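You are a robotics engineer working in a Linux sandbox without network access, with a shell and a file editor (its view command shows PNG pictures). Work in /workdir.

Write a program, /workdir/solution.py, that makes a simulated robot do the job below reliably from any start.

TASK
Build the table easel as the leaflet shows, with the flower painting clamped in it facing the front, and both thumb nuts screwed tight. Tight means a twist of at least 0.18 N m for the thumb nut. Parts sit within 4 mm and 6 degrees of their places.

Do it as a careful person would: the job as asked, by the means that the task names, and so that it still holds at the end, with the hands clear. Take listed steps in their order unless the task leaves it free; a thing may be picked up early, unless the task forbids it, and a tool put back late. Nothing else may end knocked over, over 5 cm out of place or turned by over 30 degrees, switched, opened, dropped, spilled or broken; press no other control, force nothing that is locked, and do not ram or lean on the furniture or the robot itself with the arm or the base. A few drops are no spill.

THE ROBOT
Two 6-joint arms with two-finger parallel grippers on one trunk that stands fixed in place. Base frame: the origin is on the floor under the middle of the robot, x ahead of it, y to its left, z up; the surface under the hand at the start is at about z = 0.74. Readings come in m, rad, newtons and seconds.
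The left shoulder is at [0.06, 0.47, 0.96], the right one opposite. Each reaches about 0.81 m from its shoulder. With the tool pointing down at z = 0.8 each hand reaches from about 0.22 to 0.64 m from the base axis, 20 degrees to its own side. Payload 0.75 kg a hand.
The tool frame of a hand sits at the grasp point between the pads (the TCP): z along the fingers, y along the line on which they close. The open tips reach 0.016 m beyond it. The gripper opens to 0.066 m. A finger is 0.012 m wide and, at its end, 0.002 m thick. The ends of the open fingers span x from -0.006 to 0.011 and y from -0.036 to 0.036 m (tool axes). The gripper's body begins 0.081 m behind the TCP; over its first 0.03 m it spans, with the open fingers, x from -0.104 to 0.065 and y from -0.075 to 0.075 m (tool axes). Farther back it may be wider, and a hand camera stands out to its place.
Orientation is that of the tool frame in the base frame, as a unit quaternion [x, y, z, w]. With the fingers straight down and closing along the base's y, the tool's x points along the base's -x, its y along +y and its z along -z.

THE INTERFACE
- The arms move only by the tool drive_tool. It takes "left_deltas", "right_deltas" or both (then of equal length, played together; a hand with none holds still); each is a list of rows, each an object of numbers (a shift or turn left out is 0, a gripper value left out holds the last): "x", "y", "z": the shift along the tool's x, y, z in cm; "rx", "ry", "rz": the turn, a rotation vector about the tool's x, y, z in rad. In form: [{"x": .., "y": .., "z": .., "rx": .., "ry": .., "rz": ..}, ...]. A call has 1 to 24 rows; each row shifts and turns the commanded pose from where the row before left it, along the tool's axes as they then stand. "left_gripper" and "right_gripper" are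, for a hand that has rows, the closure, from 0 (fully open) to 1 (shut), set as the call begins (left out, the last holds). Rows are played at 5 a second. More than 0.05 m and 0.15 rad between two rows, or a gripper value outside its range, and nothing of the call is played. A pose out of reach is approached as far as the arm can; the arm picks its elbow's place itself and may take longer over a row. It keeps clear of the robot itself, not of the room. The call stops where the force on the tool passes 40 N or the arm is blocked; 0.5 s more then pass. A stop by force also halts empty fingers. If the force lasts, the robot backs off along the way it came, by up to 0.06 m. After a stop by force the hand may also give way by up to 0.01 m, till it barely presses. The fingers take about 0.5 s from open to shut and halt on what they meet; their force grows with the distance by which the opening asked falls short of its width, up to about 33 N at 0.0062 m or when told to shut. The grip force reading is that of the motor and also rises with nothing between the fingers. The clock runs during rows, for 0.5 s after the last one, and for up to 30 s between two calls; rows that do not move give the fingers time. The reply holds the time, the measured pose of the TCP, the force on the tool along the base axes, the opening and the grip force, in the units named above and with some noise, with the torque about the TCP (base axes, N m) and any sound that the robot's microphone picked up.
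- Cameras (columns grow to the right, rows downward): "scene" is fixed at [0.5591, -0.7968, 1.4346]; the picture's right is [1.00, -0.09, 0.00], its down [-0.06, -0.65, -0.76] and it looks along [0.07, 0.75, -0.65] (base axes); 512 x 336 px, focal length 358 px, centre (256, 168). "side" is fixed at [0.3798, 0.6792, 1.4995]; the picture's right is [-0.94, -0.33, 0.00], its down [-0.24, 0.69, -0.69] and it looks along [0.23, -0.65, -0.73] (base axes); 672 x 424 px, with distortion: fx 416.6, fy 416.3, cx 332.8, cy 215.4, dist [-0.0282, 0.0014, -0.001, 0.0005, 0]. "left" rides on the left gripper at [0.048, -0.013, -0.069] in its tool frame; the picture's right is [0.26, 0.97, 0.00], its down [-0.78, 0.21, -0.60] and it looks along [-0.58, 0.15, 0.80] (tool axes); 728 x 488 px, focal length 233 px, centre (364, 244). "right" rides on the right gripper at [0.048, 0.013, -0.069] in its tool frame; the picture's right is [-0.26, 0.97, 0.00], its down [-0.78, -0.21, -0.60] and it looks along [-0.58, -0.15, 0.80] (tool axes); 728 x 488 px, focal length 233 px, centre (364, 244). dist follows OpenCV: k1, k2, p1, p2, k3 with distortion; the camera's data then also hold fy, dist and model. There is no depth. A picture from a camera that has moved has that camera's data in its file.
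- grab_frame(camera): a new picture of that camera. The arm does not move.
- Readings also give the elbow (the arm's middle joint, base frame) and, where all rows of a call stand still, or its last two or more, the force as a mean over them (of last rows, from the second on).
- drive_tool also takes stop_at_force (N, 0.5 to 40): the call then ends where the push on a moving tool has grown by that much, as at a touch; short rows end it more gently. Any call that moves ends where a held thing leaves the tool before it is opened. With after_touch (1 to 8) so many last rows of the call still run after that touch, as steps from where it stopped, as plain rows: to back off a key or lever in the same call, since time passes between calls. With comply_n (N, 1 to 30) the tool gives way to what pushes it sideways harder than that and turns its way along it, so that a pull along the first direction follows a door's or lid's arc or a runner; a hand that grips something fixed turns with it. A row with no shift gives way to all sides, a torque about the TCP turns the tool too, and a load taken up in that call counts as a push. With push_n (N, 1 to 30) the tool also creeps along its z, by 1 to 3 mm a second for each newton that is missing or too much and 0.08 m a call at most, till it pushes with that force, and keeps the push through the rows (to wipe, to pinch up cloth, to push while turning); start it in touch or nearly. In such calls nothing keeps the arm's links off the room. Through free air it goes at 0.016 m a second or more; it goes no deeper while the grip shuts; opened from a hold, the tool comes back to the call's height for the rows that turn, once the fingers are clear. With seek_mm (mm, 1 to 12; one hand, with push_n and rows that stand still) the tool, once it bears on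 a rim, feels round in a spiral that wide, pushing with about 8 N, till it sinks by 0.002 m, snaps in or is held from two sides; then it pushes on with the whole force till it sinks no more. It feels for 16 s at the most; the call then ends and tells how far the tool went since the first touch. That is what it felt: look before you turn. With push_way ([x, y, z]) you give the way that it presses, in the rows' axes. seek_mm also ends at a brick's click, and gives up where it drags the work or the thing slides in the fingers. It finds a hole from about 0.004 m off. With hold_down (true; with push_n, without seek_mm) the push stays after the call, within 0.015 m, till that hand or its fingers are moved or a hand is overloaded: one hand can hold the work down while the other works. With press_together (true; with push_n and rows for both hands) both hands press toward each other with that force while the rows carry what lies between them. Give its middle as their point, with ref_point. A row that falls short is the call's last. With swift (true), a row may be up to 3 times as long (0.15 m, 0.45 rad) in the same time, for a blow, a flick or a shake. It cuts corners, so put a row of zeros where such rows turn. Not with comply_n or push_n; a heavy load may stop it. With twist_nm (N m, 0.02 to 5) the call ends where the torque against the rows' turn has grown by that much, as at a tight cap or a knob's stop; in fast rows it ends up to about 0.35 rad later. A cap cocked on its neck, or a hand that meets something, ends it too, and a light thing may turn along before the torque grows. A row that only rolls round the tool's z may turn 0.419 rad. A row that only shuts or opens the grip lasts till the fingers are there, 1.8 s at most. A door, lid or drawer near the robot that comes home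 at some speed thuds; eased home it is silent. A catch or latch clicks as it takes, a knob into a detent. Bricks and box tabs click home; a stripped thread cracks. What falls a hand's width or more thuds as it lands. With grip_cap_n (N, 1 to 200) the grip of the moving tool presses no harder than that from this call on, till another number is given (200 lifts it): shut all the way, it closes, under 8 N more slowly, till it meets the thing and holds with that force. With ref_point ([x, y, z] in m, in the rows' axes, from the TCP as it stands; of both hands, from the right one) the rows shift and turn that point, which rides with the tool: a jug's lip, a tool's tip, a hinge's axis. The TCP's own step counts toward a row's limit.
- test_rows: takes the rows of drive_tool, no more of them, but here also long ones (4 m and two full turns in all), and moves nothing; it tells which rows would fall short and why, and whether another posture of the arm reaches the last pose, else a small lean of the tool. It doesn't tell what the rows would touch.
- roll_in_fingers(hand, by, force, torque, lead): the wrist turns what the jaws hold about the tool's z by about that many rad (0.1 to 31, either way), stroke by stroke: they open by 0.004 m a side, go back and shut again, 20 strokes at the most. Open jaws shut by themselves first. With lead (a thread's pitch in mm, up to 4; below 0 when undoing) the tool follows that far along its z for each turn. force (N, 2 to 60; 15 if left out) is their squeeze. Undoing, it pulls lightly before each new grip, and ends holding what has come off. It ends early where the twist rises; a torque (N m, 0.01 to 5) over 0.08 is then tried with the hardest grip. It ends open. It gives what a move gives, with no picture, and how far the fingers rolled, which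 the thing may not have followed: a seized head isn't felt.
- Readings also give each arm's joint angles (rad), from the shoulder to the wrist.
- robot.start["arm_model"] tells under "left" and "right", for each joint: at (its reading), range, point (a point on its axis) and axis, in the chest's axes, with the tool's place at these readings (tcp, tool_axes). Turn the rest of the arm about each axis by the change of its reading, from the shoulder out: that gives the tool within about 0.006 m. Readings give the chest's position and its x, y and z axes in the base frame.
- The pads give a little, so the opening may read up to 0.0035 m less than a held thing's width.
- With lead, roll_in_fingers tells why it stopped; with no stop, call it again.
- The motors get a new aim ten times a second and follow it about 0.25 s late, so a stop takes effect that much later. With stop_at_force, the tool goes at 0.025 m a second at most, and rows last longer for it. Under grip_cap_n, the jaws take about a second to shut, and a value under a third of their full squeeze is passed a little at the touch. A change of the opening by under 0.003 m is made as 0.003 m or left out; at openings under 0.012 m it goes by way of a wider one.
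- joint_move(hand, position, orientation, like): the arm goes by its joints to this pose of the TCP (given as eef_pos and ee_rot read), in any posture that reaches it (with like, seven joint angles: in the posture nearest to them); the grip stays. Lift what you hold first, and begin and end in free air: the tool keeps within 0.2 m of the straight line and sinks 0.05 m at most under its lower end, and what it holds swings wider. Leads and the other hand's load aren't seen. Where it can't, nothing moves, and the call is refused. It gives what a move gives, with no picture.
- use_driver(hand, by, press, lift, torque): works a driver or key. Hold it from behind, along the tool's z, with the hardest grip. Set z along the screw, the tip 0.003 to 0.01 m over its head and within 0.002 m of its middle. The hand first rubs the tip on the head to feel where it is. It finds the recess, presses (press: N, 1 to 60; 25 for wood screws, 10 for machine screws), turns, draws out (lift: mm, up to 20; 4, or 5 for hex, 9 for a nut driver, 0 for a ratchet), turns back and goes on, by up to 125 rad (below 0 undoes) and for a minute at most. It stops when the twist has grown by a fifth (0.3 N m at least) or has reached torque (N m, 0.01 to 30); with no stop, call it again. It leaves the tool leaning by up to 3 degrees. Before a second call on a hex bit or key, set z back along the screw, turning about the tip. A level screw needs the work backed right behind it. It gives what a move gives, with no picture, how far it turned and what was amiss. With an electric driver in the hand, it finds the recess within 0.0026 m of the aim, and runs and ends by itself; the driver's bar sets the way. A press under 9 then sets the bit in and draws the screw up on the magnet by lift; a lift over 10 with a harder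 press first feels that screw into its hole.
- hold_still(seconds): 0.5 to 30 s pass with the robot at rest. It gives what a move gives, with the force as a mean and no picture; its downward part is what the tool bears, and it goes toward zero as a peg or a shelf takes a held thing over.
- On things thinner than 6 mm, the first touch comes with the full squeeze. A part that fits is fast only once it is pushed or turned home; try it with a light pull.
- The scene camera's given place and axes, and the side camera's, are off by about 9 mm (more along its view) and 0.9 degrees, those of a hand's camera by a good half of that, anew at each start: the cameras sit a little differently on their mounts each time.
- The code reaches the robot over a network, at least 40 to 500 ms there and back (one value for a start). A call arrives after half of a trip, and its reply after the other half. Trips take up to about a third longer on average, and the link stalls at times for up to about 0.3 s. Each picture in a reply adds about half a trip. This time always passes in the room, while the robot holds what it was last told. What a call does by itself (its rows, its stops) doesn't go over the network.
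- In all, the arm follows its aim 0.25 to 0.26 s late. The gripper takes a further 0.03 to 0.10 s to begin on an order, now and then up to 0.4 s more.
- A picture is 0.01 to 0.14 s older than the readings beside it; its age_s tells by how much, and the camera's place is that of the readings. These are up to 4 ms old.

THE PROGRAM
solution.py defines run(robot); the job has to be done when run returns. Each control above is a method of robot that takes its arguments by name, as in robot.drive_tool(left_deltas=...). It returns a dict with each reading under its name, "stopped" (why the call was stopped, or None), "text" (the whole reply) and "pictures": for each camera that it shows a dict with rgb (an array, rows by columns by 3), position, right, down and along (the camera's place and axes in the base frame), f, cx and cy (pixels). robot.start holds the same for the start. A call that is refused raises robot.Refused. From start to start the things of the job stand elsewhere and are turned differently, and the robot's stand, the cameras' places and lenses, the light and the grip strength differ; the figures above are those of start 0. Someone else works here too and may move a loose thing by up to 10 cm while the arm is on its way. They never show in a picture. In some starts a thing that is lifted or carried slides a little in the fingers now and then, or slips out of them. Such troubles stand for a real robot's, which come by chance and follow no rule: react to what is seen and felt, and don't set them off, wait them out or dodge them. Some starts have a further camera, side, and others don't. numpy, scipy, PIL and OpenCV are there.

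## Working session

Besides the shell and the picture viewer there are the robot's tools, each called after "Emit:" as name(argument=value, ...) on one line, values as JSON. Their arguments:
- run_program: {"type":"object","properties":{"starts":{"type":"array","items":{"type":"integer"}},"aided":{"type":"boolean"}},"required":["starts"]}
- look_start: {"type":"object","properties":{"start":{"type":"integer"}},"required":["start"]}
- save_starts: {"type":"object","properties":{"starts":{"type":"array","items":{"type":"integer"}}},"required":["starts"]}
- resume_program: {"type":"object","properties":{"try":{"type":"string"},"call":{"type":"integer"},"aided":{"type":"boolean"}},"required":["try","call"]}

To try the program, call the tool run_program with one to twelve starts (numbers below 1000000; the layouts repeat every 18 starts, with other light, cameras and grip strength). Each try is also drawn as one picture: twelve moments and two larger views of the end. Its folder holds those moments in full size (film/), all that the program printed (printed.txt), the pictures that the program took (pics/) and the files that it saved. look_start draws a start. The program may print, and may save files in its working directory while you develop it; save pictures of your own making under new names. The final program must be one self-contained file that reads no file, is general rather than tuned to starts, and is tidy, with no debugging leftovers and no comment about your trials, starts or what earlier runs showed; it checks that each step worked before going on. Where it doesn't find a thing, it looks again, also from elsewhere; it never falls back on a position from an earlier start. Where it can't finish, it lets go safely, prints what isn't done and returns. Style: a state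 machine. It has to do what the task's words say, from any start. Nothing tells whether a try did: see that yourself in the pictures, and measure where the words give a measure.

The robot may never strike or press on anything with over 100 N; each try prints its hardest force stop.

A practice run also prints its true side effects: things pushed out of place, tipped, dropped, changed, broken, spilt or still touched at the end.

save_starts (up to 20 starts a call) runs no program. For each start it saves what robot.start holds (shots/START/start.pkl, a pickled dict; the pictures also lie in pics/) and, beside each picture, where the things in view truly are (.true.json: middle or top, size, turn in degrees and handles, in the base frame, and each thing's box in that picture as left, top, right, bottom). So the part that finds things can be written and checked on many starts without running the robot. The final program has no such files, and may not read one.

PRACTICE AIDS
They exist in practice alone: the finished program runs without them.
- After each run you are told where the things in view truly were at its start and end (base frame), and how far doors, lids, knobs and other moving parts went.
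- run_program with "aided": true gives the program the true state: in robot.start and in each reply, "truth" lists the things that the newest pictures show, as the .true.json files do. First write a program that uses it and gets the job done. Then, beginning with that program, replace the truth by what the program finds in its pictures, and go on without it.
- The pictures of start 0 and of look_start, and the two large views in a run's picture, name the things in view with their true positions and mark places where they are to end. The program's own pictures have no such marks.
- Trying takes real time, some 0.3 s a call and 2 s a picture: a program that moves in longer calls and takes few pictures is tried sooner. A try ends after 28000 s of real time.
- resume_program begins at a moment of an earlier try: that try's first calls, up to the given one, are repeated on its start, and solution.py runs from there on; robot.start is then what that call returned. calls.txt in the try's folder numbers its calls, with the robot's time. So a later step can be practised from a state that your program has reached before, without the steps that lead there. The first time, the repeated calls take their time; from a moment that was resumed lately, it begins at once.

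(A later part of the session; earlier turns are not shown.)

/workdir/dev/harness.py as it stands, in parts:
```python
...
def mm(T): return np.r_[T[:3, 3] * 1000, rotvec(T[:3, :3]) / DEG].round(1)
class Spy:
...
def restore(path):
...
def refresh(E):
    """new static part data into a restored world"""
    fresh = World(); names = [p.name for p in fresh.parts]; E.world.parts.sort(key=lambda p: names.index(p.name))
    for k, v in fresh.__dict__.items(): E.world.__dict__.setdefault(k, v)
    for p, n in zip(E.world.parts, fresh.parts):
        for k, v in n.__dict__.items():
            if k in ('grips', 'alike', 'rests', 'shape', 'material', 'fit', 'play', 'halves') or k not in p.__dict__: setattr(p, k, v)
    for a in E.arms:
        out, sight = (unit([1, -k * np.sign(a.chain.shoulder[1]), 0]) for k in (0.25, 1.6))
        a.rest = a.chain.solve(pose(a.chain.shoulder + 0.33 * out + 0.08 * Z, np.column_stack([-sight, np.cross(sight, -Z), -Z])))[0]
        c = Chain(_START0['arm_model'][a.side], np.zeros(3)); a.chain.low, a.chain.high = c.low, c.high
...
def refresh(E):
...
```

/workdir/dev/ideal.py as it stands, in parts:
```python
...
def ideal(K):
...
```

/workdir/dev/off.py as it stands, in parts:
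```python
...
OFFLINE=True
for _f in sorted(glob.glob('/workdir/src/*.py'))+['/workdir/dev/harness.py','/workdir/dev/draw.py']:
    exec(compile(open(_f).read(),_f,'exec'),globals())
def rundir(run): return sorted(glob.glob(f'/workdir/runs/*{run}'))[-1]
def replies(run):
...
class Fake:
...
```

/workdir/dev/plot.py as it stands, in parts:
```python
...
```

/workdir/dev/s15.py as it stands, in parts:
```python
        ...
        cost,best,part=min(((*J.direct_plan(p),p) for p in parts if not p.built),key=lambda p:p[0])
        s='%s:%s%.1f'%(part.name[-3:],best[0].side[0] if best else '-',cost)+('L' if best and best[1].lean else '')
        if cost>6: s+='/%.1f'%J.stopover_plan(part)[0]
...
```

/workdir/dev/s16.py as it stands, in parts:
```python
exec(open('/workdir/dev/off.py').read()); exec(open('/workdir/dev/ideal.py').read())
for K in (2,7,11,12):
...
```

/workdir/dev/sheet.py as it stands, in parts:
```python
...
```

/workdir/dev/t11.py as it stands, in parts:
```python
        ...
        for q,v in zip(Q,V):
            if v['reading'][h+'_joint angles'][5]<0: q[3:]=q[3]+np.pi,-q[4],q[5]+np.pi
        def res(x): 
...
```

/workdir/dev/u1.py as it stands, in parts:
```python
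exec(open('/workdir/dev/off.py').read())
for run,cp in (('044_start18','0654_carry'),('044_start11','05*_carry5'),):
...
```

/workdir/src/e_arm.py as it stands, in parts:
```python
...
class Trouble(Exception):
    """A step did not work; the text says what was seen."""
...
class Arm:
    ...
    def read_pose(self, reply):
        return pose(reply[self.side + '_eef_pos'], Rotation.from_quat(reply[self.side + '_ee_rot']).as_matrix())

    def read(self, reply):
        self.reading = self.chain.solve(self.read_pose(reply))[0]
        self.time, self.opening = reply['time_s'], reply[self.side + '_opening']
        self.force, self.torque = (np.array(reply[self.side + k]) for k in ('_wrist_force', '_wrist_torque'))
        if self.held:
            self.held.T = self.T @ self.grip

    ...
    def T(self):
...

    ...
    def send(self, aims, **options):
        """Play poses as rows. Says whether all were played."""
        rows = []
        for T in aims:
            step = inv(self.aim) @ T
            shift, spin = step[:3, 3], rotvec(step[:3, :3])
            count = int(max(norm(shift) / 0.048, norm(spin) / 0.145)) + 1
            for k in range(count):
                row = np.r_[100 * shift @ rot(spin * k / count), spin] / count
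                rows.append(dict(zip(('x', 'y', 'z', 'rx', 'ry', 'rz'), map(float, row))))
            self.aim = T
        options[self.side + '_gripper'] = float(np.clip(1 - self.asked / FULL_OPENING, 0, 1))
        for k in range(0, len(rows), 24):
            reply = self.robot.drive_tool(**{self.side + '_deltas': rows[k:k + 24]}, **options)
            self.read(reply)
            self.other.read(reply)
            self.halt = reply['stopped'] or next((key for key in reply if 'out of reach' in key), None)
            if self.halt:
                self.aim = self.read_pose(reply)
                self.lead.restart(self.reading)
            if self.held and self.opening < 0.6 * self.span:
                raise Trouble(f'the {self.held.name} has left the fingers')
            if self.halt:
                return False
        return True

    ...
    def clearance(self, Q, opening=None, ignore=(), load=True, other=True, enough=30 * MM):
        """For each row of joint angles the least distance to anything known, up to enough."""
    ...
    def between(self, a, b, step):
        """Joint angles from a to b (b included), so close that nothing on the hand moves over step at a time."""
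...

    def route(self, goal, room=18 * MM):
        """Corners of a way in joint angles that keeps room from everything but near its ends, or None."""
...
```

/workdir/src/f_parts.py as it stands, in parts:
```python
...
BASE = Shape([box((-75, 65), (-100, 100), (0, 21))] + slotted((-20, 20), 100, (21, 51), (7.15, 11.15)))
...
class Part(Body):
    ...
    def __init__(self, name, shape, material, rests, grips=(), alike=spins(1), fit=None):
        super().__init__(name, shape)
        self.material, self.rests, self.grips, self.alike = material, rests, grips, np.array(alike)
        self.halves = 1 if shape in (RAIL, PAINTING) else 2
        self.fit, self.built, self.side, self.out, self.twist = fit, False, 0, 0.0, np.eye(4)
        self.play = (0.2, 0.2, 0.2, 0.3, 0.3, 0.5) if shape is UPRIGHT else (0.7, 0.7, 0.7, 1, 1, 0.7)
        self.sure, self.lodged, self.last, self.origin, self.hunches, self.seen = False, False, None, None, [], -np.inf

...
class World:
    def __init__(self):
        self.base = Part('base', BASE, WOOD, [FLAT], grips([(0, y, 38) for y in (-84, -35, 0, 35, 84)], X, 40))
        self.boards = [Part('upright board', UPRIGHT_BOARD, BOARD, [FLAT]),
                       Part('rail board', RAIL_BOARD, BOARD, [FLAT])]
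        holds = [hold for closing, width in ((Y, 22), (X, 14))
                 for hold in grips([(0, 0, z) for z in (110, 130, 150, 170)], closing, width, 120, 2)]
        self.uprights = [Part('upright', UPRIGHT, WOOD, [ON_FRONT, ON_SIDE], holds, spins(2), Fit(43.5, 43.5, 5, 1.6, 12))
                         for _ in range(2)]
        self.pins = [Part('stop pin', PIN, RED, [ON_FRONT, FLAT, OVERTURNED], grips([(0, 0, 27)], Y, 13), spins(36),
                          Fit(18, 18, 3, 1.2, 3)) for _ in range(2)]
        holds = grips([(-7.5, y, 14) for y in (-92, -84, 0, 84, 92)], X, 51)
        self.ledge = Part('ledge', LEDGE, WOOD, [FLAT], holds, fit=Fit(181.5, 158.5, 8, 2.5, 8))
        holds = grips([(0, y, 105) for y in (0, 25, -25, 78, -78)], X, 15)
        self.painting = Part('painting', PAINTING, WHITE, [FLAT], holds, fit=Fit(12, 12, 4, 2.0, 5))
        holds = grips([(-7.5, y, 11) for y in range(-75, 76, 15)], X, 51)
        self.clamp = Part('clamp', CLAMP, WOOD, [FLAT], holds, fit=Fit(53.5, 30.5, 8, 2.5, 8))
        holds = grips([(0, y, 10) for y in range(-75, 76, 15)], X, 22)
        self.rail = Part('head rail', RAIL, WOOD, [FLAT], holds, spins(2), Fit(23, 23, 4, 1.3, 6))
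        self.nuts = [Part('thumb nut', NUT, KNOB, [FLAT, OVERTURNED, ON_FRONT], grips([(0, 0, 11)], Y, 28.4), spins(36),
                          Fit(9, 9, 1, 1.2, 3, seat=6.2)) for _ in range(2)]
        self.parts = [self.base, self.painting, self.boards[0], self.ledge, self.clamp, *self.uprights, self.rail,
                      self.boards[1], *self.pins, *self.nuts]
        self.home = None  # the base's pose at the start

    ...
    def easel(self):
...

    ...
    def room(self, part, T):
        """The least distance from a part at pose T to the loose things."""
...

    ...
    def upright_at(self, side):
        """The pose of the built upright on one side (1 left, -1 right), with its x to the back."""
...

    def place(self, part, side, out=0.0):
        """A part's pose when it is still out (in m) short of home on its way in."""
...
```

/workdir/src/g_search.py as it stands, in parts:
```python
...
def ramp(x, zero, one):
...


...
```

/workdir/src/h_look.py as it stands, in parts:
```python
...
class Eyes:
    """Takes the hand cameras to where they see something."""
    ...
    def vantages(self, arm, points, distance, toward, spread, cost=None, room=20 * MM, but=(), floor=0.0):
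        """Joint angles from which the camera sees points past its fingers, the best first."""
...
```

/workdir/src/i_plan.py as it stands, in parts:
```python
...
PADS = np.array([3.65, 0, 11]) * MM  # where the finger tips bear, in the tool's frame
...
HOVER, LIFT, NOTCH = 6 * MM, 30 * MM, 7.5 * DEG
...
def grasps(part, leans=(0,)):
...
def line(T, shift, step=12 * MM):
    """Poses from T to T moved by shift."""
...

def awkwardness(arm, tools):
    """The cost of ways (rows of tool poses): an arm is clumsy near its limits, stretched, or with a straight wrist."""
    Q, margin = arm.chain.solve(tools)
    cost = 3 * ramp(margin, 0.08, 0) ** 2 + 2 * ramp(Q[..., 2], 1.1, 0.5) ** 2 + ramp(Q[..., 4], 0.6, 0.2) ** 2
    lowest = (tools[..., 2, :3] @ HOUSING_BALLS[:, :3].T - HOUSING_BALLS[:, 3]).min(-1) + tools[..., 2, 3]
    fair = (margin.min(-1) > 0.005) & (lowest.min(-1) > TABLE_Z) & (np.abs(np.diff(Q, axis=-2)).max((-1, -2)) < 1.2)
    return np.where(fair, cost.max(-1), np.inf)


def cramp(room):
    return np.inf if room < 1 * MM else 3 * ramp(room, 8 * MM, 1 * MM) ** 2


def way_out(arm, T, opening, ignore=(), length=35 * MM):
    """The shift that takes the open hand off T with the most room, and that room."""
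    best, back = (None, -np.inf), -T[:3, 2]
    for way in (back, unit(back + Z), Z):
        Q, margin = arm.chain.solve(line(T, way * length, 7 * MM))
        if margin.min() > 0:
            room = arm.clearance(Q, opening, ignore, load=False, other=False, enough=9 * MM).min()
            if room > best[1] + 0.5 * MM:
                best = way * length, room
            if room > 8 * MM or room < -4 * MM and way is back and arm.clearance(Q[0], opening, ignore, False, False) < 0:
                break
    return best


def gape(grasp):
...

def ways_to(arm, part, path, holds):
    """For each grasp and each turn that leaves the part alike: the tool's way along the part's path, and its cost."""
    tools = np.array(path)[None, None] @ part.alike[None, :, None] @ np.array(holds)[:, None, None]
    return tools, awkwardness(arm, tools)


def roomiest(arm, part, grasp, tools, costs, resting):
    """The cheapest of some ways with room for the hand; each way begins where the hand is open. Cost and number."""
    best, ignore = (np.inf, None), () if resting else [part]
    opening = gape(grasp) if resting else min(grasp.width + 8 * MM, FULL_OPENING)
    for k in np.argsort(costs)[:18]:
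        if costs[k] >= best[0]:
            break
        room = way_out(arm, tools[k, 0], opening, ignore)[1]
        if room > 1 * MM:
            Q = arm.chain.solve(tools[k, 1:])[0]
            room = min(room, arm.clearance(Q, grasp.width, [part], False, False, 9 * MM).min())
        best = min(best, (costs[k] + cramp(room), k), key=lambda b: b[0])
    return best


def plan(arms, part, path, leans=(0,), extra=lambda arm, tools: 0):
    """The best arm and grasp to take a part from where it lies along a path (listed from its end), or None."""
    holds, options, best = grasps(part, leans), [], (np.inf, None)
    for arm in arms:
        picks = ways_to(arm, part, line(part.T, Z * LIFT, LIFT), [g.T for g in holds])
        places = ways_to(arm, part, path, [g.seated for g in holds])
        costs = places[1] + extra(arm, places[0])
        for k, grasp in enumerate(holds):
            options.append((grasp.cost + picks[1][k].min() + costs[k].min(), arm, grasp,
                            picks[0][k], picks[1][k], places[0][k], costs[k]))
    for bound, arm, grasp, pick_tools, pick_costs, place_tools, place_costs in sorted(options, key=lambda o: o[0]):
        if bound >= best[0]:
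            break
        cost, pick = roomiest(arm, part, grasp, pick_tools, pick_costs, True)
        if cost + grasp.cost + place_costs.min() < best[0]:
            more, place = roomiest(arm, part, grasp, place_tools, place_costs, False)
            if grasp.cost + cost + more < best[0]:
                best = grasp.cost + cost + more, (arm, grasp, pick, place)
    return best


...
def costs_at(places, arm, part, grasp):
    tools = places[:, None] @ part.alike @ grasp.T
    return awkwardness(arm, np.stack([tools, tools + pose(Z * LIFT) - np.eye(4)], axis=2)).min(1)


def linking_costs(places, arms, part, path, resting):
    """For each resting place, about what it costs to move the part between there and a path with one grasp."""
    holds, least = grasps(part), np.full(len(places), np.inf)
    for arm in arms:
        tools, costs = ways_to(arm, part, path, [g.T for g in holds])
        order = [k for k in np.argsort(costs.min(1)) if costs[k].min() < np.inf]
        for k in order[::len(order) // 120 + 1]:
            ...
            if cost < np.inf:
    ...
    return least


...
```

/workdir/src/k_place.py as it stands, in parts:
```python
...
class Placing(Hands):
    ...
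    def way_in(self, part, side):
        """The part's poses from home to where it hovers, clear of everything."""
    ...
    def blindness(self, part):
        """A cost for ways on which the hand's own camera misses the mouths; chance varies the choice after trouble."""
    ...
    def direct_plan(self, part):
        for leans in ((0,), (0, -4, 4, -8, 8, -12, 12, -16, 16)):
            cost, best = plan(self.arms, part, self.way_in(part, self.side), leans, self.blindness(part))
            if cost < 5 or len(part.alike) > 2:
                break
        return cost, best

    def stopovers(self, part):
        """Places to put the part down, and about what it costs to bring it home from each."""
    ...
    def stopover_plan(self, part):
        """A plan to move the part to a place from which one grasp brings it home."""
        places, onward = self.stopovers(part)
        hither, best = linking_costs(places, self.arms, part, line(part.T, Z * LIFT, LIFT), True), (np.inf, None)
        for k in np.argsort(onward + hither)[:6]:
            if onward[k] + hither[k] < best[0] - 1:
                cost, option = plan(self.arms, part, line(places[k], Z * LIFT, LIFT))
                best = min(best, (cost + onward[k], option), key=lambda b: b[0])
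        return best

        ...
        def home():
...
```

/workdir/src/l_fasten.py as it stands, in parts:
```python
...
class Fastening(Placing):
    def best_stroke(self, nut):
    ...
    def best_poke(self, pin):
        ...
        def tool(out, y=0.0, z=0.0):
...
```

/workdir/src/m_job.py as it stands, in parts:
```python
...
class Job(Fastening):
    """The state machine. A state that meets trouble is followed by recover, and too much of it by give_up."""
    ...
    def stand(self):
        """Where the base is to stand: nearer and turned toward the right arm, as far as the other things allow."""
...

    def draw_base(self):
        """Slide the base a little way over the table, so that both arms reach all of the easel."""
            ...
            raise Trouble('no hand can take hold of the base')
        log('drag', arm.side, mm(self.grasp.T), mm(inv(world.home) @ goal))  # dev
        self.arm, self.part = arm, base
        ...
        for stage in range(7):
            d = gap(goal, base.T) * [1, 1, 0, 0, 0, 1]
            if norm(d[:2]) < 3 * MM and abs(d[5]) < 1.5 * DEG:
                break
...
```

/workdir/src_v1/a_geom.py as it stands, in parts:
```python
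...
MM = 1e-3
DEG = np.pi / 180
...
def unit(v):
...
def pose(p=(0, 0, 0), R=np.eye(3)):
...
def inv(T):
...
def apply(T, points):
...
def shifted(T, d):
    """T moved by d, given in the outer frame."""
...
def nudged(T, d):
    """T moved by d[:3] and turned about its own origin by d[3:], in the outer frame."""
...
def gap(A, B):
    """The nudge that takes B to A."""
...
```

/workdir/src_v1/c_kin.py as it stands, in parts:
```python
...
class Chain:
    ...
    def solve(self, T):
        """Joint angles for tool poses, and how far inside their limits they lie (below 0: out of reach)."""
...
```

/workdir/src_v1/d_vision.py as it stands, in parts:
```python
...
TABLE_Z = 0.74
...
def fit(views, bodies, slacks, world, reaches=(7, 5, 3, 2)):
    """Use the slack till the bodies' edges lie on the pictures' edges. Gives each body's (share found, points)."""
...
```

```bash
cd /workdir && cp -r src src_v2 && python - <<'EOF'
p='src/i_plan.py'; s=open(p).read()
s=s.replace('''    cost = 3 * ramp(margin, 0.08, 0) ** 2 + 2 * ramp(Q[..., 2], 1.1, 0.5) ** 2 + ramp(Q[..., 4], 0.6, 0.2) ** 2
''','''    cost = 3 * ramp(margin, 0.08, 0) ** 2 + 12 * ramp(margin, 0.01, -0.04)
    cost += 2 * ramp(Q[..., 2], 1.1, 0.5) ** 2 + ramp(Q[..., 4], 0.6, 0.2) ** 2
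''')
s=s.replace("fair = (margin.min(-1) > 0.005) &","fair = (margin.min(-1) > -0.04) &")
s=s.replace('''    return np.inf if room < 1 * MM else 3 * ramp(room, 8 * MM, 1 * MM) ** 2
''','''    return np.inf if room < -2 * MM else 3 * ramp(room, 8 * MM, 1 * MM) ** 2 + 12 * ramp(room, 2.5 * MM, -2 * MM)
''')
s=s.replace("        if margin.min() > 0:\n            room = arm.clearance(Q, opening","        if margin.min() > min(margin[0], 0) - 0.03:\n            room = arm.clearance(Q, opening")
s=s.replace("        if room > 1 * MM:\n            Q =","        if room > -2 * MM:\n            Q =")
s=s.replace('''def linking_costs(places, arms, part, path, resting):
    """For each resting place, about what it costs to move the part between there and a path with one grasp."""
    holds, least = grasps(part), np.full(len(places), np.inf)''','''def linking_costs(places, arms, part, path, resting, leans=(0,)):
    """For each resting place, about what it costs to move the part between there and a path with one grasp."""
    holds, least = grasps(part, leans), np.full(len(places), np.inf)''')
s=s.replace("tools = places[:, None] @ part.alike @ grasp.T","tools = places[:, None] @ part.alike @ grasp.seated")
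open(p,'w').write(s)
p='src/f_parts.py'; s=open(p).read()
s=s.replace("for y in (0, 25, -25, 78, -78)], X, 15)","for y in (0, 25, -25, 38, -38, 80, -80)], X, 15)")
open(p,'w').write(s)
p='src/k_place.py'; s=open(p).read()
s=s.replace('''        for leans in ((0,), (0, -4, 4, -8, 8, -12, 12, -16, 16)):
            cost, best = plan(self.arms, part, self.way_in(part, self.side), leans, self.blindness(part))
            if cost < 5 or len(part.alike) > 2:
                break
''','''        for leans in ((0,), part.leans):
            cost, best = plan(self.arms, part, self.way_in(part, self.side), leans, self.blindness(part))
            if cost < 5 or len(part.leans) == 1:
                break
''')
s=s.replace('''        hither, best = linking_costs(places, self.arms, part, line(part.T, Z * LIFT, LIFT), True), (np.inf, None)
''','''        hither = linking_costs(places, self.arms, part, line(part.T, Z * LIFT, LIFT), True, part.leans)
        best = np.inf, None
''')
s=s.replace("cost, option = plan(self.arms, part, line(places[k], Z * LIFT, LIFT))","cost, option = plan(self.arms, part, line(places[k], Z * LIFT, LIFT), part.leans)")
open(p,'w').write(s)
p='src/f_parts.py'; s=open(p).read()
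s=s.replace("        self.halves = 1 if","        self.leans = (0,) if len(alike) > 2 else (0, -4, 4, -8, 8, -12, 12, -16, 16)\n        self.halves = 1 if")
open(p,'w').write(s)
p='dev/harness.py'; s=open(p).read()
s=s.replace("'play', 'halves')","'play', 'halves', 'leans')")
open(p,'w').write(s)
EOF
cat > dev/s17.py <<'EOF'
"""Whole-job planning on ideal worlds with the base at a chosen x."""
exec(open('/workdir/dev/off.py').read()); exec(open('/workdir/dev/ideal.py').read().replace('Eyes(','Job('))
log=lambda *a:0
extra=float(sys.argv[1])
for K in map(int,sys.argv[2:]):
    J=ideal(K); W=J.world; W.home=W.base.T; t=time.process_time()
    g=J.stand(); g=shifted(g,-X*extra*MM); c=pose((BASE.low+BASE.high)/2); row=[K,(g@c)[:2,3].round(3)*1000,mm(inv(W.home@c)@g@c)[5].round(),'room%.0f'%(W.room(W.base,g)/MM)]; W.base.T=g
    for parts,J.side in J.steps:
        cost,best,part=min(((*J.direct_plan(p),p) for p in parts if not p.built),key=lambda p:p[0])
        s='%s:%s%.1f'%(part.name[-3:],best[0].side[0] if best else '-',cost)+('L' if best and best[1].lean else '')
        if cost>6: s+='/%.1f(%.1f)'%(J.stopover_plan(part)[0],J.stopovers(part)[1].min())
        row.append(s); part.built,part.side=True,J.side; part.out=part.fit.seat; part.T=W.place(part,J.side,part.out)
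    for nut in W.nuts:
        st,arm=J.best_stroke(nut); row.append('%s%d'%(arm.side[0],len(st)))
    for pin in W.pins:
        c,arm,poke=J.best_poke(pin); row.append('p%.1f%s'%(c,arm and arm.side[0]))
    print(*row,'%ds'%(time.process_time()-t),flush=True)
EOF
export OMP_NUM_THREADS=1 OPENBLAS_NUM_THREADS=1; (python dev/s17.py 0 0 2 16 13 14 > /tmp/a0.txt 2>&1 & python dev/s17.py 40 0 2 16 13 14 > /tmp/a40.txt 2>&1; wait); cat /tmp/a0.txt /tmp/a40.txt
```

```text
0 [559.   7.] 22.0 room22 ght:r0.2 ght:r0.4 pin:r1.2 pin:r1.1 dge:l1.5 ing:l11.5L/10.0(2.3) amp:l1.5 ail:l3.2 nut:r1.5 nut:r1.3 r11 l15 p2.1r p2.8r 13s
2 [554.  45.] 22.0 room7 ght:r0.5 ght:r0.4 pin:r1.6 pin:r1.2 dge:l1.6 ing:l10.5L/10.4(2.3) amp:l1.6 ail:l4.8 nut:r2.4 nut:r1.3 l17 r9 p3.1r p4.0l 12s
16 [559. -39.] 22.0 room40 ght:r0.2 ght:r0.4 pin:r1.0 pin:r16.6/20.2(2.0) dge:l1.5 ing:l7.2L/6.6(2.6) amp:l2.4 ail:l5.0 nut:r1.3 nut:r1.2 r15 l13 p2.0r p2.1r 22s
13 [559.  49.] 22.0 room8 ght:r0.9 ght:r0.4 pin:r1.8 pin:r13.6/14.4(2.2) dge:l1.6 ing:l10.4L/10.1(2.3) amp:l1.6 ail:l2.6 nut:r4.1 nut:r1.6 r9 l17 p4.0l p3.1r 20s
14 [559.   7.] 22.0 room25 ght:r0.4 ght:r0.5 pin:r2.3 pin:r12.0/14.4(2.2) dge:l15.7L/1.4(1.4) ing:l9.2L/8.7(2.3) amp:l1.5 ail:l3.0 nut:r1.5 nut:r1.3 r11 l15 p2.1r p2.8r 26s
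0 [519.   7.] 22.0 room20 ght:r0.2 ght:r0.4 pin:r1.2 pin:r1.1 dge:l1.5 ing:l10.2L/10.0(2.3) amp:l1.0 ail:l2.6 nut:r1.3 nut:r1.2 r15 l17 p2.1r p2.6r 14s
2 [514.  45.] 22.0 room5 ght:r0.2 ght:r0.2 pin:r1.5 pin:r1.0 dge:l1.6 ing:l9.4L/9.7(1.6) amp:l1.4 ail:l3.7 nut:r1.5 nut:r1.2 l17 r13 p2.1r p3.5r 13s
16 [519. -39.] 22.0 room38 ght:r0.2 ght:r0.3 pin:r1.0 pin:r16.5/20.1(2.0) dge:l1.5 ing:l7.4L/6.3(2.3) amp:l2.0 ail:l4.2 nut:r1.2 nut:r1.1 l15 r17 p2.1r p2.1r 25s
13 [519.  49.] 22.0 room7 ght:r0.2 ght:r0.3 pin:r1.5 pin:r11.6/14.3(2.0) dge:l1.6 ing:l9.2L/8.9(1.1) amp:l1.5 ail:l2.4 nut:r1.6 nut:r1.3 r11 l17 p3.7r p2.2r 23s
14 [519.   7.] 22.0 room13 ght:r0.4 ght:r0.5 pin:r2.3 pin:r11.6/14.2(2.0) dge:-inf/1.5(1.4) ing:l9.3L/8.8(2.4) amp:l1.0 ail:l2.3 nut:r1.2 nut:r1.2 r15 l17 p2.1r p2.5r 30s
```

```bash
cd /workdir && cat > dev/u2.py <<'EOF'
exec(open('/workdir/dev/off.py').read())
run,a,b,side=sys.argv[1],int(sys.argv[2]),int(sys.argv[3]),sys.argv[4]
R=replies(run)
for n in range(a,b):
    name,kw,r=R[n]
    if name!='drive_tool': print(n,name); continue
    if side+'_deltas' not in kw: continue
    rows=kw[side+'_deltas']; s=np.array([[x[k] for k in 'x y z rx ry rz'.split()] for x in rows]).sum(0)
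    print(n,len(rows),(s*[10,10,10,57,57,57]).round(1),(np.array(r[side+'_eef_pos'])*1000).round(1),(np.array(r[side+'_joint angles'])[[0,1,3,4,5,6]]/DEG).round(1),r[side+'_wrist_force'],r['stopped'] or [k for k in r if 'reach' in k] or '')
EOF
python dev/u2.py 044_start18 551 598 left | sed 's/  */ /g'
```

```text
553 grab_frame
554 grab_frame
555 grab_frame
556 3 [ -8.2 -21.3 8.6 0.1 0.3 -0.3] [557.5 -16.9 965.8] [ 40.7 53.5 31. 15.2 58.5 153.3] [4.3, -4.4, -0.1] 
557 3 [ 5.2 2. -4.9 -0.2 0.5 0. ] [557.4 -17.8 975.4] [ 40.8 53.3 29.7 15. 59.3 153.6] [2.9, -3.7, 1.0] 
558 3 [-4.5 0.8 4.7 -0.1 -0.7 -0.1] [557.3 -17.3 962.2] [ 40.8 54.1 30.2 14.9 59.1 153.7] [5.8, -4.7, -0.6] 
559 3 [ 5.1 -0.1 -6. 0.1 0.4 0.1] [557.3 -18.2 977.4] [ 40.8 53.8 28.3 14.9 60.3 153.8] [3.3, -2.9, -0.2] 
560 3 [-4.5 0.6 4.6 -0.2 -0.6 0. ] [556.8 -17.1 975.1] [ 40.8 54.6 26.9 14.5 61.7 154.2] [-5.6, 5.2, -1.6] 
561 3 [ 2.7 1.9 -1.7 0.2 0.3 0.1] [556.8 -18.6 961.6] [ 41. 55.1 28.4 14.6 60.2 154.3] [5.7, -4.3, -0.9] 
562 grab_frame
563 grab_frame
564 3 [ 3. -2.2 -4.7 0.1 -0.1 -0.2] [556.7 -18.7 984.1] [ 41. 54.5 25.6 14.2 62.3 154.8] [1.9, -1.6, 1.1] 
565 3 [-4.2 1. 4.6 -0.2 -0.6 -0.3] [555.6 -17.8 974.6] [ 41. 55.2 25.6 14.1 62.9 154.9] [-4.8, 3.7, -2.0] 
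566 3 [ 1.7 -0.4 -2.2 0.1 0.3 -0.1] [556.1 -17.6 971.7] [ 41. 55.2 26.2 14. 62.3 155.3] [-4.7, 4.8, -1.7] 
567 3 [ 3.8 0.2 -2.9 0.1 0.6 0.7] [557.5 -20.2 979.2] [ 41.1 55.3 25. 14. 62.1 154.8] [2.6, -2.6, -0.2] 
568 3 [-3.8 1.1 2.8 -0.2 -0.7 -0.2] [555.9 -18.8 965.6] [ 41.1 55.6 26.4 13.9 61.9 154.9] [6.5, -6.4, 1.0] 
569 3 [ 3.6 -0.3 -4.1 0.3 0.6 -0. ] [556.3 -18.7 968.6] [ 41.1 55.1 27.1 13.9 61.3 155.2] [6.8, -6.8, -0.2] 
570 grab_frame
571 grab_frame
572 3 [-5. -2.2 6.1 -1.3 -0.7 -0.8] [556.1 -19.3 977. ] [ 40.7 56.6 22.7 15.3 64.4 154.7] [-4.7, 3.8, -0.6] 
573 3 [-0.7 1.3 2.5 -0.1 -0.3 0.1] [557.7 -19.4 966.1] [ 40.7 59. 19.5 14.7 66. 155.7] [4.0, -3.5, 2.6] 
574 3 [ 4.4 0.8 -5.2 0.1 0.5 0.2] [556.7 -19.8 976. ] [ 40.7 58.2 19.6 14.8 66. 155.4] [1.3, -1.7, -0.5] 
575 3 [-3.2 0.1 4. -0.2 -0.4 0.1] [556.1 -19.1 968.5] [ 40.8 58.2 20.7 14.9 65.7 155.3] [-1.2, 0.9, -1.2] 
576 3 [ 3.4 -0.2 -4.1 0.2 0.4 0.1] [558.2 -19. 966.9] [ 40.8 58. 21.5 14.5 64.7 155.3] [5.4, -5.1, -0.8] 
577 3 [ 1.4 -0.2 -1.2 -0. 0.2 0. ] [556.5 -20. 981.7] [ 40.8 58.4 18. 14.8 67. 155.4] [-2.5, 1.1, -0.6] 
578 grab_frame
579 grab_frame
580 hold_still
581 2 [ 0.2 9.3 5.5 0.4 -0.9 1.4] [550.7 -25.9 980.5] [ 41.8 59.1 16.6 13.2 67.8 155.7] [-1.9, 1.3, -0.6] 
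582 2 [ -7.1 -10. 2.3 0.3 -0.6 -0.9] [552.2 -24.3 978.3] [ 41.6 59.4 16.5 13.5 67.9 155.7] [-2.8, 2.1, 0.4] 
583 2 [-5. -2.8 4. -0.1 -0.6 -0.1] [554.1 -22.4 972.3] [ 41.3 60. 16.4 13.5 68. 155.5] [-0.4, -0.8, 2.4] 
584 2 [-4.8 -2.5 5.4 -0. -0.4 -0.1] [555. -22.8 969.6] [ 41.3 60.6 15.6 13.7 68.1 155.6] [-3.3, 1.1, 1.8] 
585 2 [-4.3 -1.9 4.5 -0. -0.5 0.4] [556.2 -22.9 968.9] [ 41.2 59.8 17.5 13.8 66.7 154.9] [-3.7, 0.9, 3.8] 
586 2 [-2.3 -0.5 2.3 -0. -0.3 -0.6] [557.6 -23.3 964.1] [ 41.2 62.7 12.5 13.5 69. 155.6] [-1.7, -1.1, 6.2] 
587 3 [ 11.9 6.5 -15.8 0. 0.9 0.9] [554.1 -20.6 959.9] [ 41.3 62.6 12.8 13. 70.4 155.8] [0.0, -0.8, 0.2] 
588 5 [-1.4 -2.8 -0.7 0.1 0.1 -0.3] [559.2 -17.2 970.6] [ 40.8 61.1 14.3 13.1 69.1 155.3] [0.7, -0.3, 0.0] 
589 2 [-6.1 4. 13.4 -0.5 -0.5 -0.1] [559.1 -18.3 959.1] [ 40.9 62.4 13.6 13.2 69.3 155.3] [-0.7, 1.0, 1.1] 
590 5 [ 8.2 2.6 -13.2 0.1 0.6 0.2] [557.4 -19.1 964.5] [ 41. 62.2 13.1 13.1 69.8 155.9] [1.5, -0.2, -0.3] 
591 grab_frame
592 grab_frame
593 5 [ 3.9 -0.1 -4. 0.4 0.6 -1. ] [556.5 -19.8 978.5] [ 41.1 61. 13.2 13.1 69.8 156.7] [0.7, 0.3, 0.4] 
594 2 [-6.6 0.1 11. -0.3 -0.5 0.3] [558.9 -23. 989.2] [ 41.2 57.9 18.4 13.6 65.3 156.2] [-1.3, 0.9, 7.9] 
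595 2 [ 2.7 8.2 -3.1 0. -0.6 -0.5] [553.6 -21.3 969.7] [ 41.5 59.3 17.9 12.6 67.5 157.1] [-1.9, 3.0, 0.3] 
596 2 [ -8.2 -12.5 5.8 -0.1 -0.2 -0.1] [555.2 -22.9 968.5] [ 41.4 60.4 16.1 13.2 67.8 156.2] [-2.1, 1.9, 2.6] 
597 2 [ 0.4 -0.9 0.2 0.3 0.1 -0.3] [555.4 -22.6 968.6] [ 41.3 60.4 16.1 13.3 67.8 156.3] [0.2, 0.5, 3.8] 
```

```bash
cd /workdir && python - <<'EOF'
p='src/i_plan.py'; s=open(p).read()
s=s.replace('''def awkwardness(arm, tools):
    """The cost of ways (rows of tool poses): an arm is clumsy near its limits, stretched, or with a straight wrist."""''','''def awkwardness(arm, tools, fine=True):
    """The cost of ways (rows of tool poses): an arm is clumsy near its limits, stretched, or with a straight wrist.

    For fine work a stretched arm is worse still, as it sways.
    """''')
s=s.replace('''    cost += 2 * ramp(Q[..., 2], 1.1, 0.5) ** 2 + ramp(Q[..., 4], 0.6, 0.2) ** 2
''','''    cost += 2 * ramp(Q[..., 2], 1.1, 0.5) ** 2 + 7 * fine * ramp(Q[..., 2], 0.75, 0.5) + ramp(Q[..., 4], 0.6, 0.2) ** 2
''')
s=s.replace('''def ways_to(arm, part, path, holds):''','''def ways_to(arm, part, path, holds, fine=True):''')
s=s.replace("    return tools, awkwardness(arm, tools)\n","    return tools, awkwardness(arm, tools, fine)\n")
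s=s.replace("picks = ways_to(arm, part, line(part.T, Z * LIFT, LIFT), [g.T for g in holds])","picks = ways_to(arm, part, line(part.T, Z * LIFT, LIFT), [g.T for g in holds], False)")
s=s.replace("        tools, costs = ways_to(arm, part, path, [g.T for g in holds])\n        order","        tools, costs = ways_to(arm, part, path, [g.T for g in holds], not resting)\n        order")
open(p,'w').write(s)
EOF
cat > dev/u3.py <<'EOF'
exec(open('/workdir/dev/off.py').read())
for run in sys.argv[1:]:
    f=sorted(glob.glob(rundir(run)+f'/cp_*choose0*.pkl'))
    for f in f:
        n=int(os.path.basename(f)[3:7]); Spy(Fake(run,n,None),n); J=restore(f); refresh(J)
        if all(p.T is not None for p in J.world.parts): break
    world,base=J.world,J.world.base; goal=J.stand(); options=[]
    path = np.array([nudged(base.T, gap(goal, base.T) * k) for k in np.linspace(0, 1, 5)])
    print(run,mm(base.T),mm(goal))
    for arm in J.arms:
        holds = grasps(base)
        tools, costs = ways_to(arm, base, path, [g.T for g in holds],False)
        options += [(costs[k, 0] + abs(g.T[2, 2] + 0.7), arm, g, tools[k], costs[k]) for k, g in enumerate(holds)]
    for c, arm, g, tools, costs in sorted(options, key=lambda o: o[0])[:10:2]:
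        print('  ',round(c,1),arm.side,apply(g.T,PADS)/MM,np.degrees(np.arccos(-g.T[2,2])).round(),round(roomiest(arm, base, g, tools, costs, True)[0],1),way_out(arm,tools[0,0],gape(g))[1]/MM,(arm.chain.solve(tools[0,0])[0]/DEG).round())
EOF
python dev/u3.py 044_start13 044_start16 044_start6 044_start18
```

```text
044_start13 [606.3  47.8 740.    0.    0.    0.3] [570.9  53.7 740.    0.    0.   22.3]
   0.6 left [ 0. 84. 38.] 45.0 inf -21.227367836551693 [-19.  65.  47. -49.  62. -87.]
   0.8 left [ 0. 84. 38.] 52.0 inf -22.408390745502082 [-18.  65.  48. -59.  62. 100.]
   1.0 left [ 0. 84. 38.] 38.0 inf -17.24667741480855 [-21.  65.  42. -39.  63. -96.]
   2.0 left [ 0. 84. 38.] 60.0 inf -22.383626562801496 [-16.  67.  50. -68.  64. 107.]
   3.4 left [ 0. 84. 38.] 30.0 inf 0.331080908727438 [-23.  67.  34. -29.  69.  75.]
044_start16 [601.6 -59.2 740.    0.    0.    0. ] [566.3 -41.3 740.    0.    0.   22. ]
   inf left [  0. -84.  38.] 90.0 inf -2.0819300153859244 [-57.  89.  11.  74. 145.  71.]
   inf left [  0. -84.  38.] 105.0 inf -8.985147494281364 [-56.  93.  11.  96. 147.  88.]
   inf left [  0. -84.  38.] 120.0 inf -13.714639013949759 [-56.  96.  11. 119. 146. 105.]
   inf left [  0. -84.  38.] 135.0 inf -35.36668728022585 [-55.  98.  11. 139. 141. 119.]
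   inf left [  0. -84.  38.] 150.0 inf -64.00227219263455 [-53. 101.  11. 155. 134. 129.]
044_start6 [594.9  42.9 740.    0.    0.    0. ] [559.5  36.8 740.    0.    0.   22. ]
   0.2 left [ 0. 84. 38.] 45.0 inf -14.216971389946854 [-20.  62.  51. -50.  60. -85.]
   0.3 left [ 0. 84. 38.] 52.0 inf -15.714254392969174 [-18.  63.  53. -60.  60. 102.]
   0.5 left [ 0. 84. 38.] 60.0 inf -17.009423522875302 [-17.  65.  54. -69.  62. 110.]
   0.6 left [ 0. 84. 38.] 38.0 inf -10.287123606984222 [-22.  63.  47. -40.  62.  84.]
   1.0 left [ 0. 84. 38.] 30.0 0.9 7.799999999999892 [-24.  64.  40. -30.  65.  76.]
044_start18 [596.6   0.7 740.    0.    0.    0.4] [561.2  10.6 740.    0.    0.   22.4]
   2.3 left [ 0. 84. 38.] 52.0 2.7 7.799999999999781 [-22.  67.  44. -58.  59.  95.]
   2.5 left [ 0. 84. 38.] 52.0 inf -10.834502960663377 [-22.  68.  45. -59.  59. -84.]
   6.2 left [ 0. 84. 38.] 60.0 inf 5.324086709558886 [-21.  69.  47. -68.  60. 104.]
   9.9 left [ 0. 84. 38.] 38.0 9.8 7.799999999999781 [-26.  69.  33. -37.  64.  76.]
   inf left [  0. -84.  38.] 90.0 inf -8.032149909373508 [-55.  90.  11.  74. 144.  71.]
```

```bash
cd /workdir && python - <<'EOF'
p='src/m_job.py'; s=open(p).read()
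a=s.index("    def draw_base(self):")
b=s.index("        log('drag', arm.side")
s=s[:a]+'''    def best_drag(self, goal):
        """The cost, arm and grasp with which the base is best slid to a goal."""
        base, options, best = self.world.base, [], (np.inf, None, None)
        path, holds = [nudged(base.T, gap(goal, base.T) * k) for k in np.linspace(0, 1, 5)], grasps(base, base.leans)
        for arm in self.arms:
            tools, costs = ways_to(arm, base, path, [g.T for g in holds], False)
            for k, grasp in enumerate(holds):
                fault = abs(grasp.T[2, 2] + 0.7) + abs(grasp.lean) / 6 + 0.3 * self.troubles * self.dice.random()
                options.append((fault + costs[k, 0], fault, arm, grasp, tools[k], costs[k]))
        for bound, fault, arm, grasp, tools, costs in sorted(options, key=lambda o: o[0]):
            if bound < best[0]:
                best = min(best, (fault + roomiest(arm, base, grasp, tools, costs, True)[0], arm, grasp), key=lambda b: b[0])
        return best

    def draw_base(self):
        """Slide the base a little way over the table, so that both arms reach all of the easel."""
        world, base, stand, options = self.world, self.world.base, self.stand(), []
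        for share in (1, 0.5, 0):
            goal = nudged(base.T, gap(stand, base.T) * [1, 1, 1, 1, 1, share])
            cost, arm, grasp = self.best_drag(goal)
            options.append((cost + 6 * (1 - share), goal, arm, grasp))
        cost, goal, arm, self.grasp = min(options, key=lambda o: o[0])
        if cost == np.inf:
            raise Trouble('no hand can take hold of the base')
'''+s[b:]
s=s.replace('''        d = gap(goal, base.T)
        self.draws +=''','''        d = gap(stand, base.T)
        self.draws +=''')
open(p,'w').write(s)
EOF
cat > dev/u3.py <<'EOF'
exec(open('/workdir/dev/off.py').read()); exec(open('/workdir/dev/ideal.py').read().replace('Eyes(','Job('))
for K in range(18):
  row=[K]
  for dx in (0,8):
    J=ideal(K); W=J.world
    for p in W.parts: p.T=shifted(p.T,X*dx*MM)
    W.home=W.base.T; base=W.base; stand=J.stand(); t=time.process_time()
    for share in (1,0.5,0):
        goal = nudged(base.T, gap(stand, base.T) * [1, 1, 1, 1, 1, share]); c,arm,g=J.best_drag(goal)
        row.append('%.1f%s'%(c,'' if arm is None else '%s%d/%d/%d'%(arm.side[0],round(apply(g.T,PADS)[1]/MM),g.lean,np.degrees(np.arccos(-g.T[2,2])))))
    row.append('| %ds'%(time.process_time()-t))
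  print(*row,flush=True)
EOF
python dev/u3.py
```

```text
0 1.5l84/-4/45 1.5l84/-4/45 1.1r-84/4/52 | 0s 2.1l84/-8/45 1.9l84/-8/45 1.7r-84/8/45 | 0s
1 1.5l84/-4/45 1.5l84/-4/45 1.1r-84/4/52 | 0s 2.1l84/-8/45 1.9l84/-8/45 1.7r-84/8/45 | 0s
2 0.4l84/0/45 0.4l84/0/45 0.3l84/0/45 | 0s 0.9l84/-4/45 0.9l84/-4/45 0.9l84/4/45 | 0s
3 1.5l84/-4/45 1.5l84/-4/45 1.1r-84/4/52 | 0s 2.1l84/-8/45 1.9l84/-8/45 1.7r-84/8/45 | 0s
4 0.3l35/0/29 0.3l35/0/29 0.2r-84/0/52 | 0s 0.4l35/0/29 0.4l35/0/29 0.3r-84/0/52 | 0s
5 0.1l0/0/37 0.1l0/0/37 0.1l0/0/37 | 0s 0.1l0/0/37 0.1l0/0/37 0.1l0/0/37 | 0s
6 1.2l84/4/30 1.2l84/4/30 1.2l84/4/30 | 0s 1.4l84/4/30 1.4l84/4/30 1.4l84/4/30 | 0s
7 0.1l-35/0/37 0.1l0/0/37 0.0r-84/0/45 | 0s 0.2l-35/0/37 0.1l0/0/37 0.0r-84/0/45 | 0s
8 0.1l-35/0/37 0.0l35/0/45 0.0l35/0/45 | 0s 0.2l-35/0/37 0.0l35/0/45 0.0l35/0/45 | 0s
9 0.4l84/0/45 0.4l84/0/45 0.3l84/0/45 | 0s 0.9l84/-4/45 0.9l84/-4/45 0.9l84/4/45 | 0s
10 0.2l84/0/52 0.0r-84/0/45 0.0r-84/0/45 | 0s 0.2l84/0/52 0.0l84/0/45 0.0l35/0/45 | 0s
11 0.2r-84/0/45 0.0r-84/0/45 0.0r-84/0/45 | 0s 0.2r-84/0/45 0.0r-84/0/45 0.0r-84/0/45 | 0s
12 0.1l35/0/52 0.0l35/0/45 0.0l35/0/45 | 0s 0.1l35/0/45 0.0l35/0/45 0.0l35/0/45 | 0s
13 1.4l35/-4/52 1.4l35/-4/52 1.3l35/4/45 | 0s 2.1l84/8/23 2.1l35/-8/45 1.9l35/8/45 | 0s
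14 1.4l84/-4/45 1.4l84/-4/45 1.1r-84/4/52 | 0s 2.1l84/-8/45 1.9l84/-8/45 1.7r-84/8/45 | 0s
15 0.6l84/0/37 0.0r-84/0/45 0.0r-84/0/45 | 0s 1.3l84/-4/37 0.0r-84/0/45 0.0r-84/0/45 | 0s
16 3.3l84/-12/60 1.0r-84/4/45 0.3r-84/0/52 | 0s 4.4r-84/16/40 1.4r-84/4/45 0.6r-84/0/45 | 0s
17 0.2l35/0/52 0.0l35/0/45 0.0l35/0/45 | 0s 0.2l35/0/52 0.0l35/0/45 0.0l35/0/45 | 0s
```

```bash
cd /workdir && grep -B3 -A4 "TROUBLE no camera" runs/044_start5/log.txt | cut -c1-140 | head -40;  grep -B3 -A4 "TROUBLE no camera\|no free way" runs/044_start11/log.txt | cut -c1-140 | head -50; ls runs/044_start5 runs/044_start11 | grep "cp_.*recover" | cut -d@ -f1 | tr '\n' ' '
```

```text
[545] pin -1 right 0.78 0.0 [-7.1 -6.8  1.4] ([0.2], ([0.529, 0.08], -64.0))
[547] == choose6 t=1260
[547] == see_pin6 t=1260
[547] TROUBLE no camera gets a view of the stop pin
[547] == recover6 t=1260
[550] sight [0.7, 0.7, 0.7]
[550] easel [529.7  85.9 740.1   0.2  -0.4  27. ] [-0.8  0.1  0.2  0.3 -0.2  0.2]
[551] == choose6 t=1270
--
[716] pin -1 right 0.82 0.0 [-7. -7.  1.] ([0.2], ([0.527, 0.08], -64.0))
[718] == choose8 t=1624
[718] == see_pin8 t=1624
[718] TROUBLE no camera gets a view of the stop pin
[718] == recover8 t=1624
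[721] sight [0.71, 0.69, 0.71]
[721] easel [527.8  85.6 740.2   0.2  -0.3  27.1] [-1.4 -0.2  0.3  0.4 -0.   0.4]
[722] == choose8 t=1632
--
[849] pin -1 right 0.82 0.0 [-6.9 -7.2  0.6] ([0.2], ([0.527, 0.08], -64.0))
[851] == choose9 t=1963
[851] == see_pin9 t=1963
[851] TROUBLE no camera gets a view of the stop pin
[851] == recover9 t=1963
[854] sight [0.7, 0.7, 0.69]
[854] easel [528.2  85.5 740.5   0.3  -0.4  27.1] [-1.5 -0.7  0.5  0.5  0.   0.3]
[855] == choose9 t=1972
--
[975] pin -1 right 0.6 0.0 [-7.2 -6.9 -0.5] ([0.6], ([0.527, 0.08], -64.0))
[977] == choose9 t=2347
[977] == see_pin9 t=2347
[977] TROUBLE no camera gets a view of the stop pin
[977] == recover9 t=2347
[980] sight [0.65, 0.65, 0.65]
[980] easel [528.6  85.7 741.6   0.2  -0.5  27. ] [-0.6 -1.2  1.4  0.2  0.   0.2]
[981] == choose9 t=2357
--
[1006]   stir 3.0 [ 1.7  1.6 -0.2]
[1007]   stir 3.0 [ 2.3  2.  -0.2]
[1012] == see_pin9 t=2440
[1012] TROUBLE no camera gets a view of the stop pin
[564] pin 1 right 0.72 0.0 [-6.9 -7.3  0.3] ([1.5], ([0.517, -0.053], -76.0))
[568] == choose5 t=1266
[568] == see_pin5 t=1266
[568] TROUBLE no camera gets a view of the stop pin
[568] == recover5 t=1266
[571] sight [0.67, 0.67, 0.67]
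[571] easel [522.9 -51.2 739.4   0.1  -0.   13.7] [ 0.  -0.4  0.2  0.2 -0.2  0.4]
[572] == choose5 t=1273
[572] == see_pin5 t=1273
[572] TROUBLE no camera gets a view of the stop pin
[572] == recover5 t=1273
[574] sight [0.66, 0.66, 0.65]
[574] easel [522.5 -51.5 739.1   0.1   0.4  13.7] [-0.5 -0.2 -0.2  0.1  0.4  0. ]
[575] == choose5 t=1279
--
[1012] pin 1 left 0.9 5.25 [-6.7  7.3  1.1] ([4.7], ([0.517, -0.052], -77.0))
[1012] == press_pin9 t=2318
[1012] poke 1 right 2.33 [-0.2  0.  -1.   0.   1.   0.   1.   0.  -0.2]
[1015] TROUBLE the right arm finds no free way
[1015] == recover9 t=2333
[1018] sight [0.63, 0.64, 0.64]
[1018] easel [523.5 -50.5 739.7  -0.1  -0.2  12.6] [ 0.6  1.4 -0.7  0.1  0.3 -0.2]
[1019] == choose9 t=2342
--
[1052] == see_pin9 t=2438
[1056] sight [0.6, 0.6, 0.6]
[1056] pin 1 left 0.84 0.0 [-6.5  7.6  0.2] ([0.6], ([0.518, -0.051], -78.0))
[1056] TROUBLE the left arm finds no free way
[1057] END recover setbacks 8 t=2452 cpu 160
cp_0517_recover5 cp_0551_recover5 cp_0568_recover5 cp_0572_recover5 cp_0729_recover7 cp_0745_recover7 cp_1015_recover9 cp_1057_recover9 cp_0547_recover6 cp_0718_recover8 cp_0766_recover8 cp_0778_recover8 cp_0851_recover9 cp_0977_recover9 cp_1012_recover9 cp_1204_recover10 
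```

```bash
cd /workdir && cat > dev/u4.py <<'EOF'
exec(open('/workdir/dev/off.py').read())
def get(run,n):
    f=sorted(glob.glob(rundir(run)+f'/cp_{n:04d}_*.pkl'))[-1]; Spy(Fake(run,n,None),n); J=restore(f); refresh(J); return J
if __name__=='__main__':
  for run,n in (('044_start5',547),('044_start5',977),('044_start11',568)):
    J=get(run,n); pin,world,arm=J.part,J.world,J.arm
    frame = world.upright_at(pin.side)
    toward = frame[:3, :3] @ [-0.8, 1 if arm is J.left else -1, 0.1]
    points = apply(frame, np.array([(-x, 0, 64) for x in (9, 15, 21, 27)]) * MM)
    for dist,spread in ((0.13,0.25),(0.13,0.5),(0.18,0.4),(0.1,0.4)):
        t=time.process_time(); V=list(islice(J.vantages(arm,points,dist,toward,spread,but=[pin],floor=TABLE_Z+0.05),3))
        print(run,n,pin.side,arm.side,dist,spread,len(V),[arm.route(q) is not None for q in V],[(unit(apply(inv(frame),(arm.chain.tool(q)@arm.mount)[:3,3])-[0,0,.067])*10).round() for q in V],round(time.process_time()-t,1))
  for run,n in (('044_start11',1015),('044_start11',1057)):
    J=get(run,n)
    for a in J.arms: print(n,a.side,(a.q/DEG).round(),mm(a.T),a.clearance(a.q)/MM,a.clearance(a.rest)/MM,a.opening,a.route(a.rest) is not None)
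EOF
python dev/u4.py
```

```text
044_start5 547 1 left 0.13 0.25 0 [] [] 0.4
044_start5 547 1 left 0.13 0.5 1 [True] [array([-7.,  6.,  3.])] 0.5
044_start5 547 1 left 0.18 0.4 3 [True, True, True] [array([-7.,  7.,  0.]), array([-8.,  6.,  1.]), array([-7.,  7.,  1.])] 0.2
044_start5 547 1 left 0.1 0.4 0 [] [] 0.4
044_start5 977 1 left 0.13 0.25 0 [] [] 0.4
044_start5 977 1 left 0.13 0.5 1 [True] [array([-7.,  7.,  1.])] 0.4
044_start5 977 1 left 0.18 0.4 3 [True, True, True] [array([-6.,  8.,  1.]), array([-7.,  7.,  2.]), array([-7.,  7.,  1.])] 0.2
044_start5 977 1 left 0.1 0.4 0 [] [] 0.4
044_start11 568 -1 right 0.13 0.25 0 [] [] 0.4
044_start11 568 -1 right 0.13 0.5 0 [] [] 0.4
044_start11 568 -1 right 0.18 0.4 0 [] [] 0.4
044_start11 568 -1 right 0.1 0.4 0 [] [] 0.4
1015 left [-14.  -6. 100.  -0.  85.  44.] [ 381.4  389.9 1041.6   87.   156.7    0.2] [30.] [30.] 0.0661 True
1015 right [ 14.  -6.  99.  -0.  86. -44.] [ 380.6 -390.6 1045.   -86.9  157.5   -0.2] [30.] [30.] 0.0 True
1057 left [ -58.   46.  106.  153.   60. -106.] [431.5  14.1 843.8  71.3  63.2  19.9] [20.] [30.] 0.0661 False
1057 right [ 14.  -5. 100.  -0.  86. -44.] [ 381.3 -391.2 1042.6  -87.   157.5   -0.2] [30.] [30.] 0.0658 True
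```

```bash
cd /workdir && cat > dev/u5.py <<'EOF'
"""route test: rest <-> hard poses round a built easel"""
__name__='x'; exec(open('/workdir/dev/u4.py').read())
cases=[]
for run,n in (('044_start11',1015),('044_start5',977),('044_start6',int(sorted(glob.glob(rundir('044_start6')+'/cp_*choose9*'))[0].split('cp_')[1][:4]))):
    J=get(run,n); world=J.world; J.dice=np.random.default_rng(3)
    for a in J.arms: a.reading=a.rest-a.offset; a.claim=[]; a.held=None
    for pin in world.pins:
        frame=world.upright_at(pin.side)
        for J.troubles in range(4):
            c,arm,poke=J.best_poke(pin); cases.append((J,arm,0,arm.chain.solve(frame@pose(-X*26*MM)@poke)[0],'poke'))
        points = apply(frame, np.array([(-x, 0, 64) for x in (9, 15, 21, 27)]) * MM)
        for arm in J.arms:
            arm.opening=0.066
            toward = frame[:3, :3] @ [-0.8, 1 if arm is J.left else -1, 0.1]
            for d in (0.13,0.18):
                for q in islice(J.vantages(arm,points,d,toward,0.4,but=[pin],floor=TABLE_Z+0.05),3): cases.append((J,arm,0.066,q,'view'))
res=[]
for J,arm,op,q,kind in cases:
    arm.opening=op
    for a,b in ((arm.rest,q),(q,arm.rest)):
        arm.reading=a-arm.offset; t=time.process_time(); r=arm.route(b)
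        L=sum(len(arm.between(x,y,10*MM)) for x,y in zip([a]+r,r)) if r else 0
        res.append((kind,r is not None,time.process_time()-t,L))
    arm.reading=arm.rest-arm.offset
for kind in ('poke','view'):
    r=np.array([x[1:] for x in res if x[0]==kind],float); print(kind,len(r),'fail',(r[:,0]==0).sum(),'time mean %.2f max %.1f'%(r[:,1].mean(),r[:,1].max()),'len %.0f'%r[r[:,0]>0,2].mean())
EOF
python dev/u5.py
```

```text
poke 48 fail 6 time mean 0.30 max 1.0 len 129
view 128 fail 0 time mean 0.06 max 0.3 len 109
```

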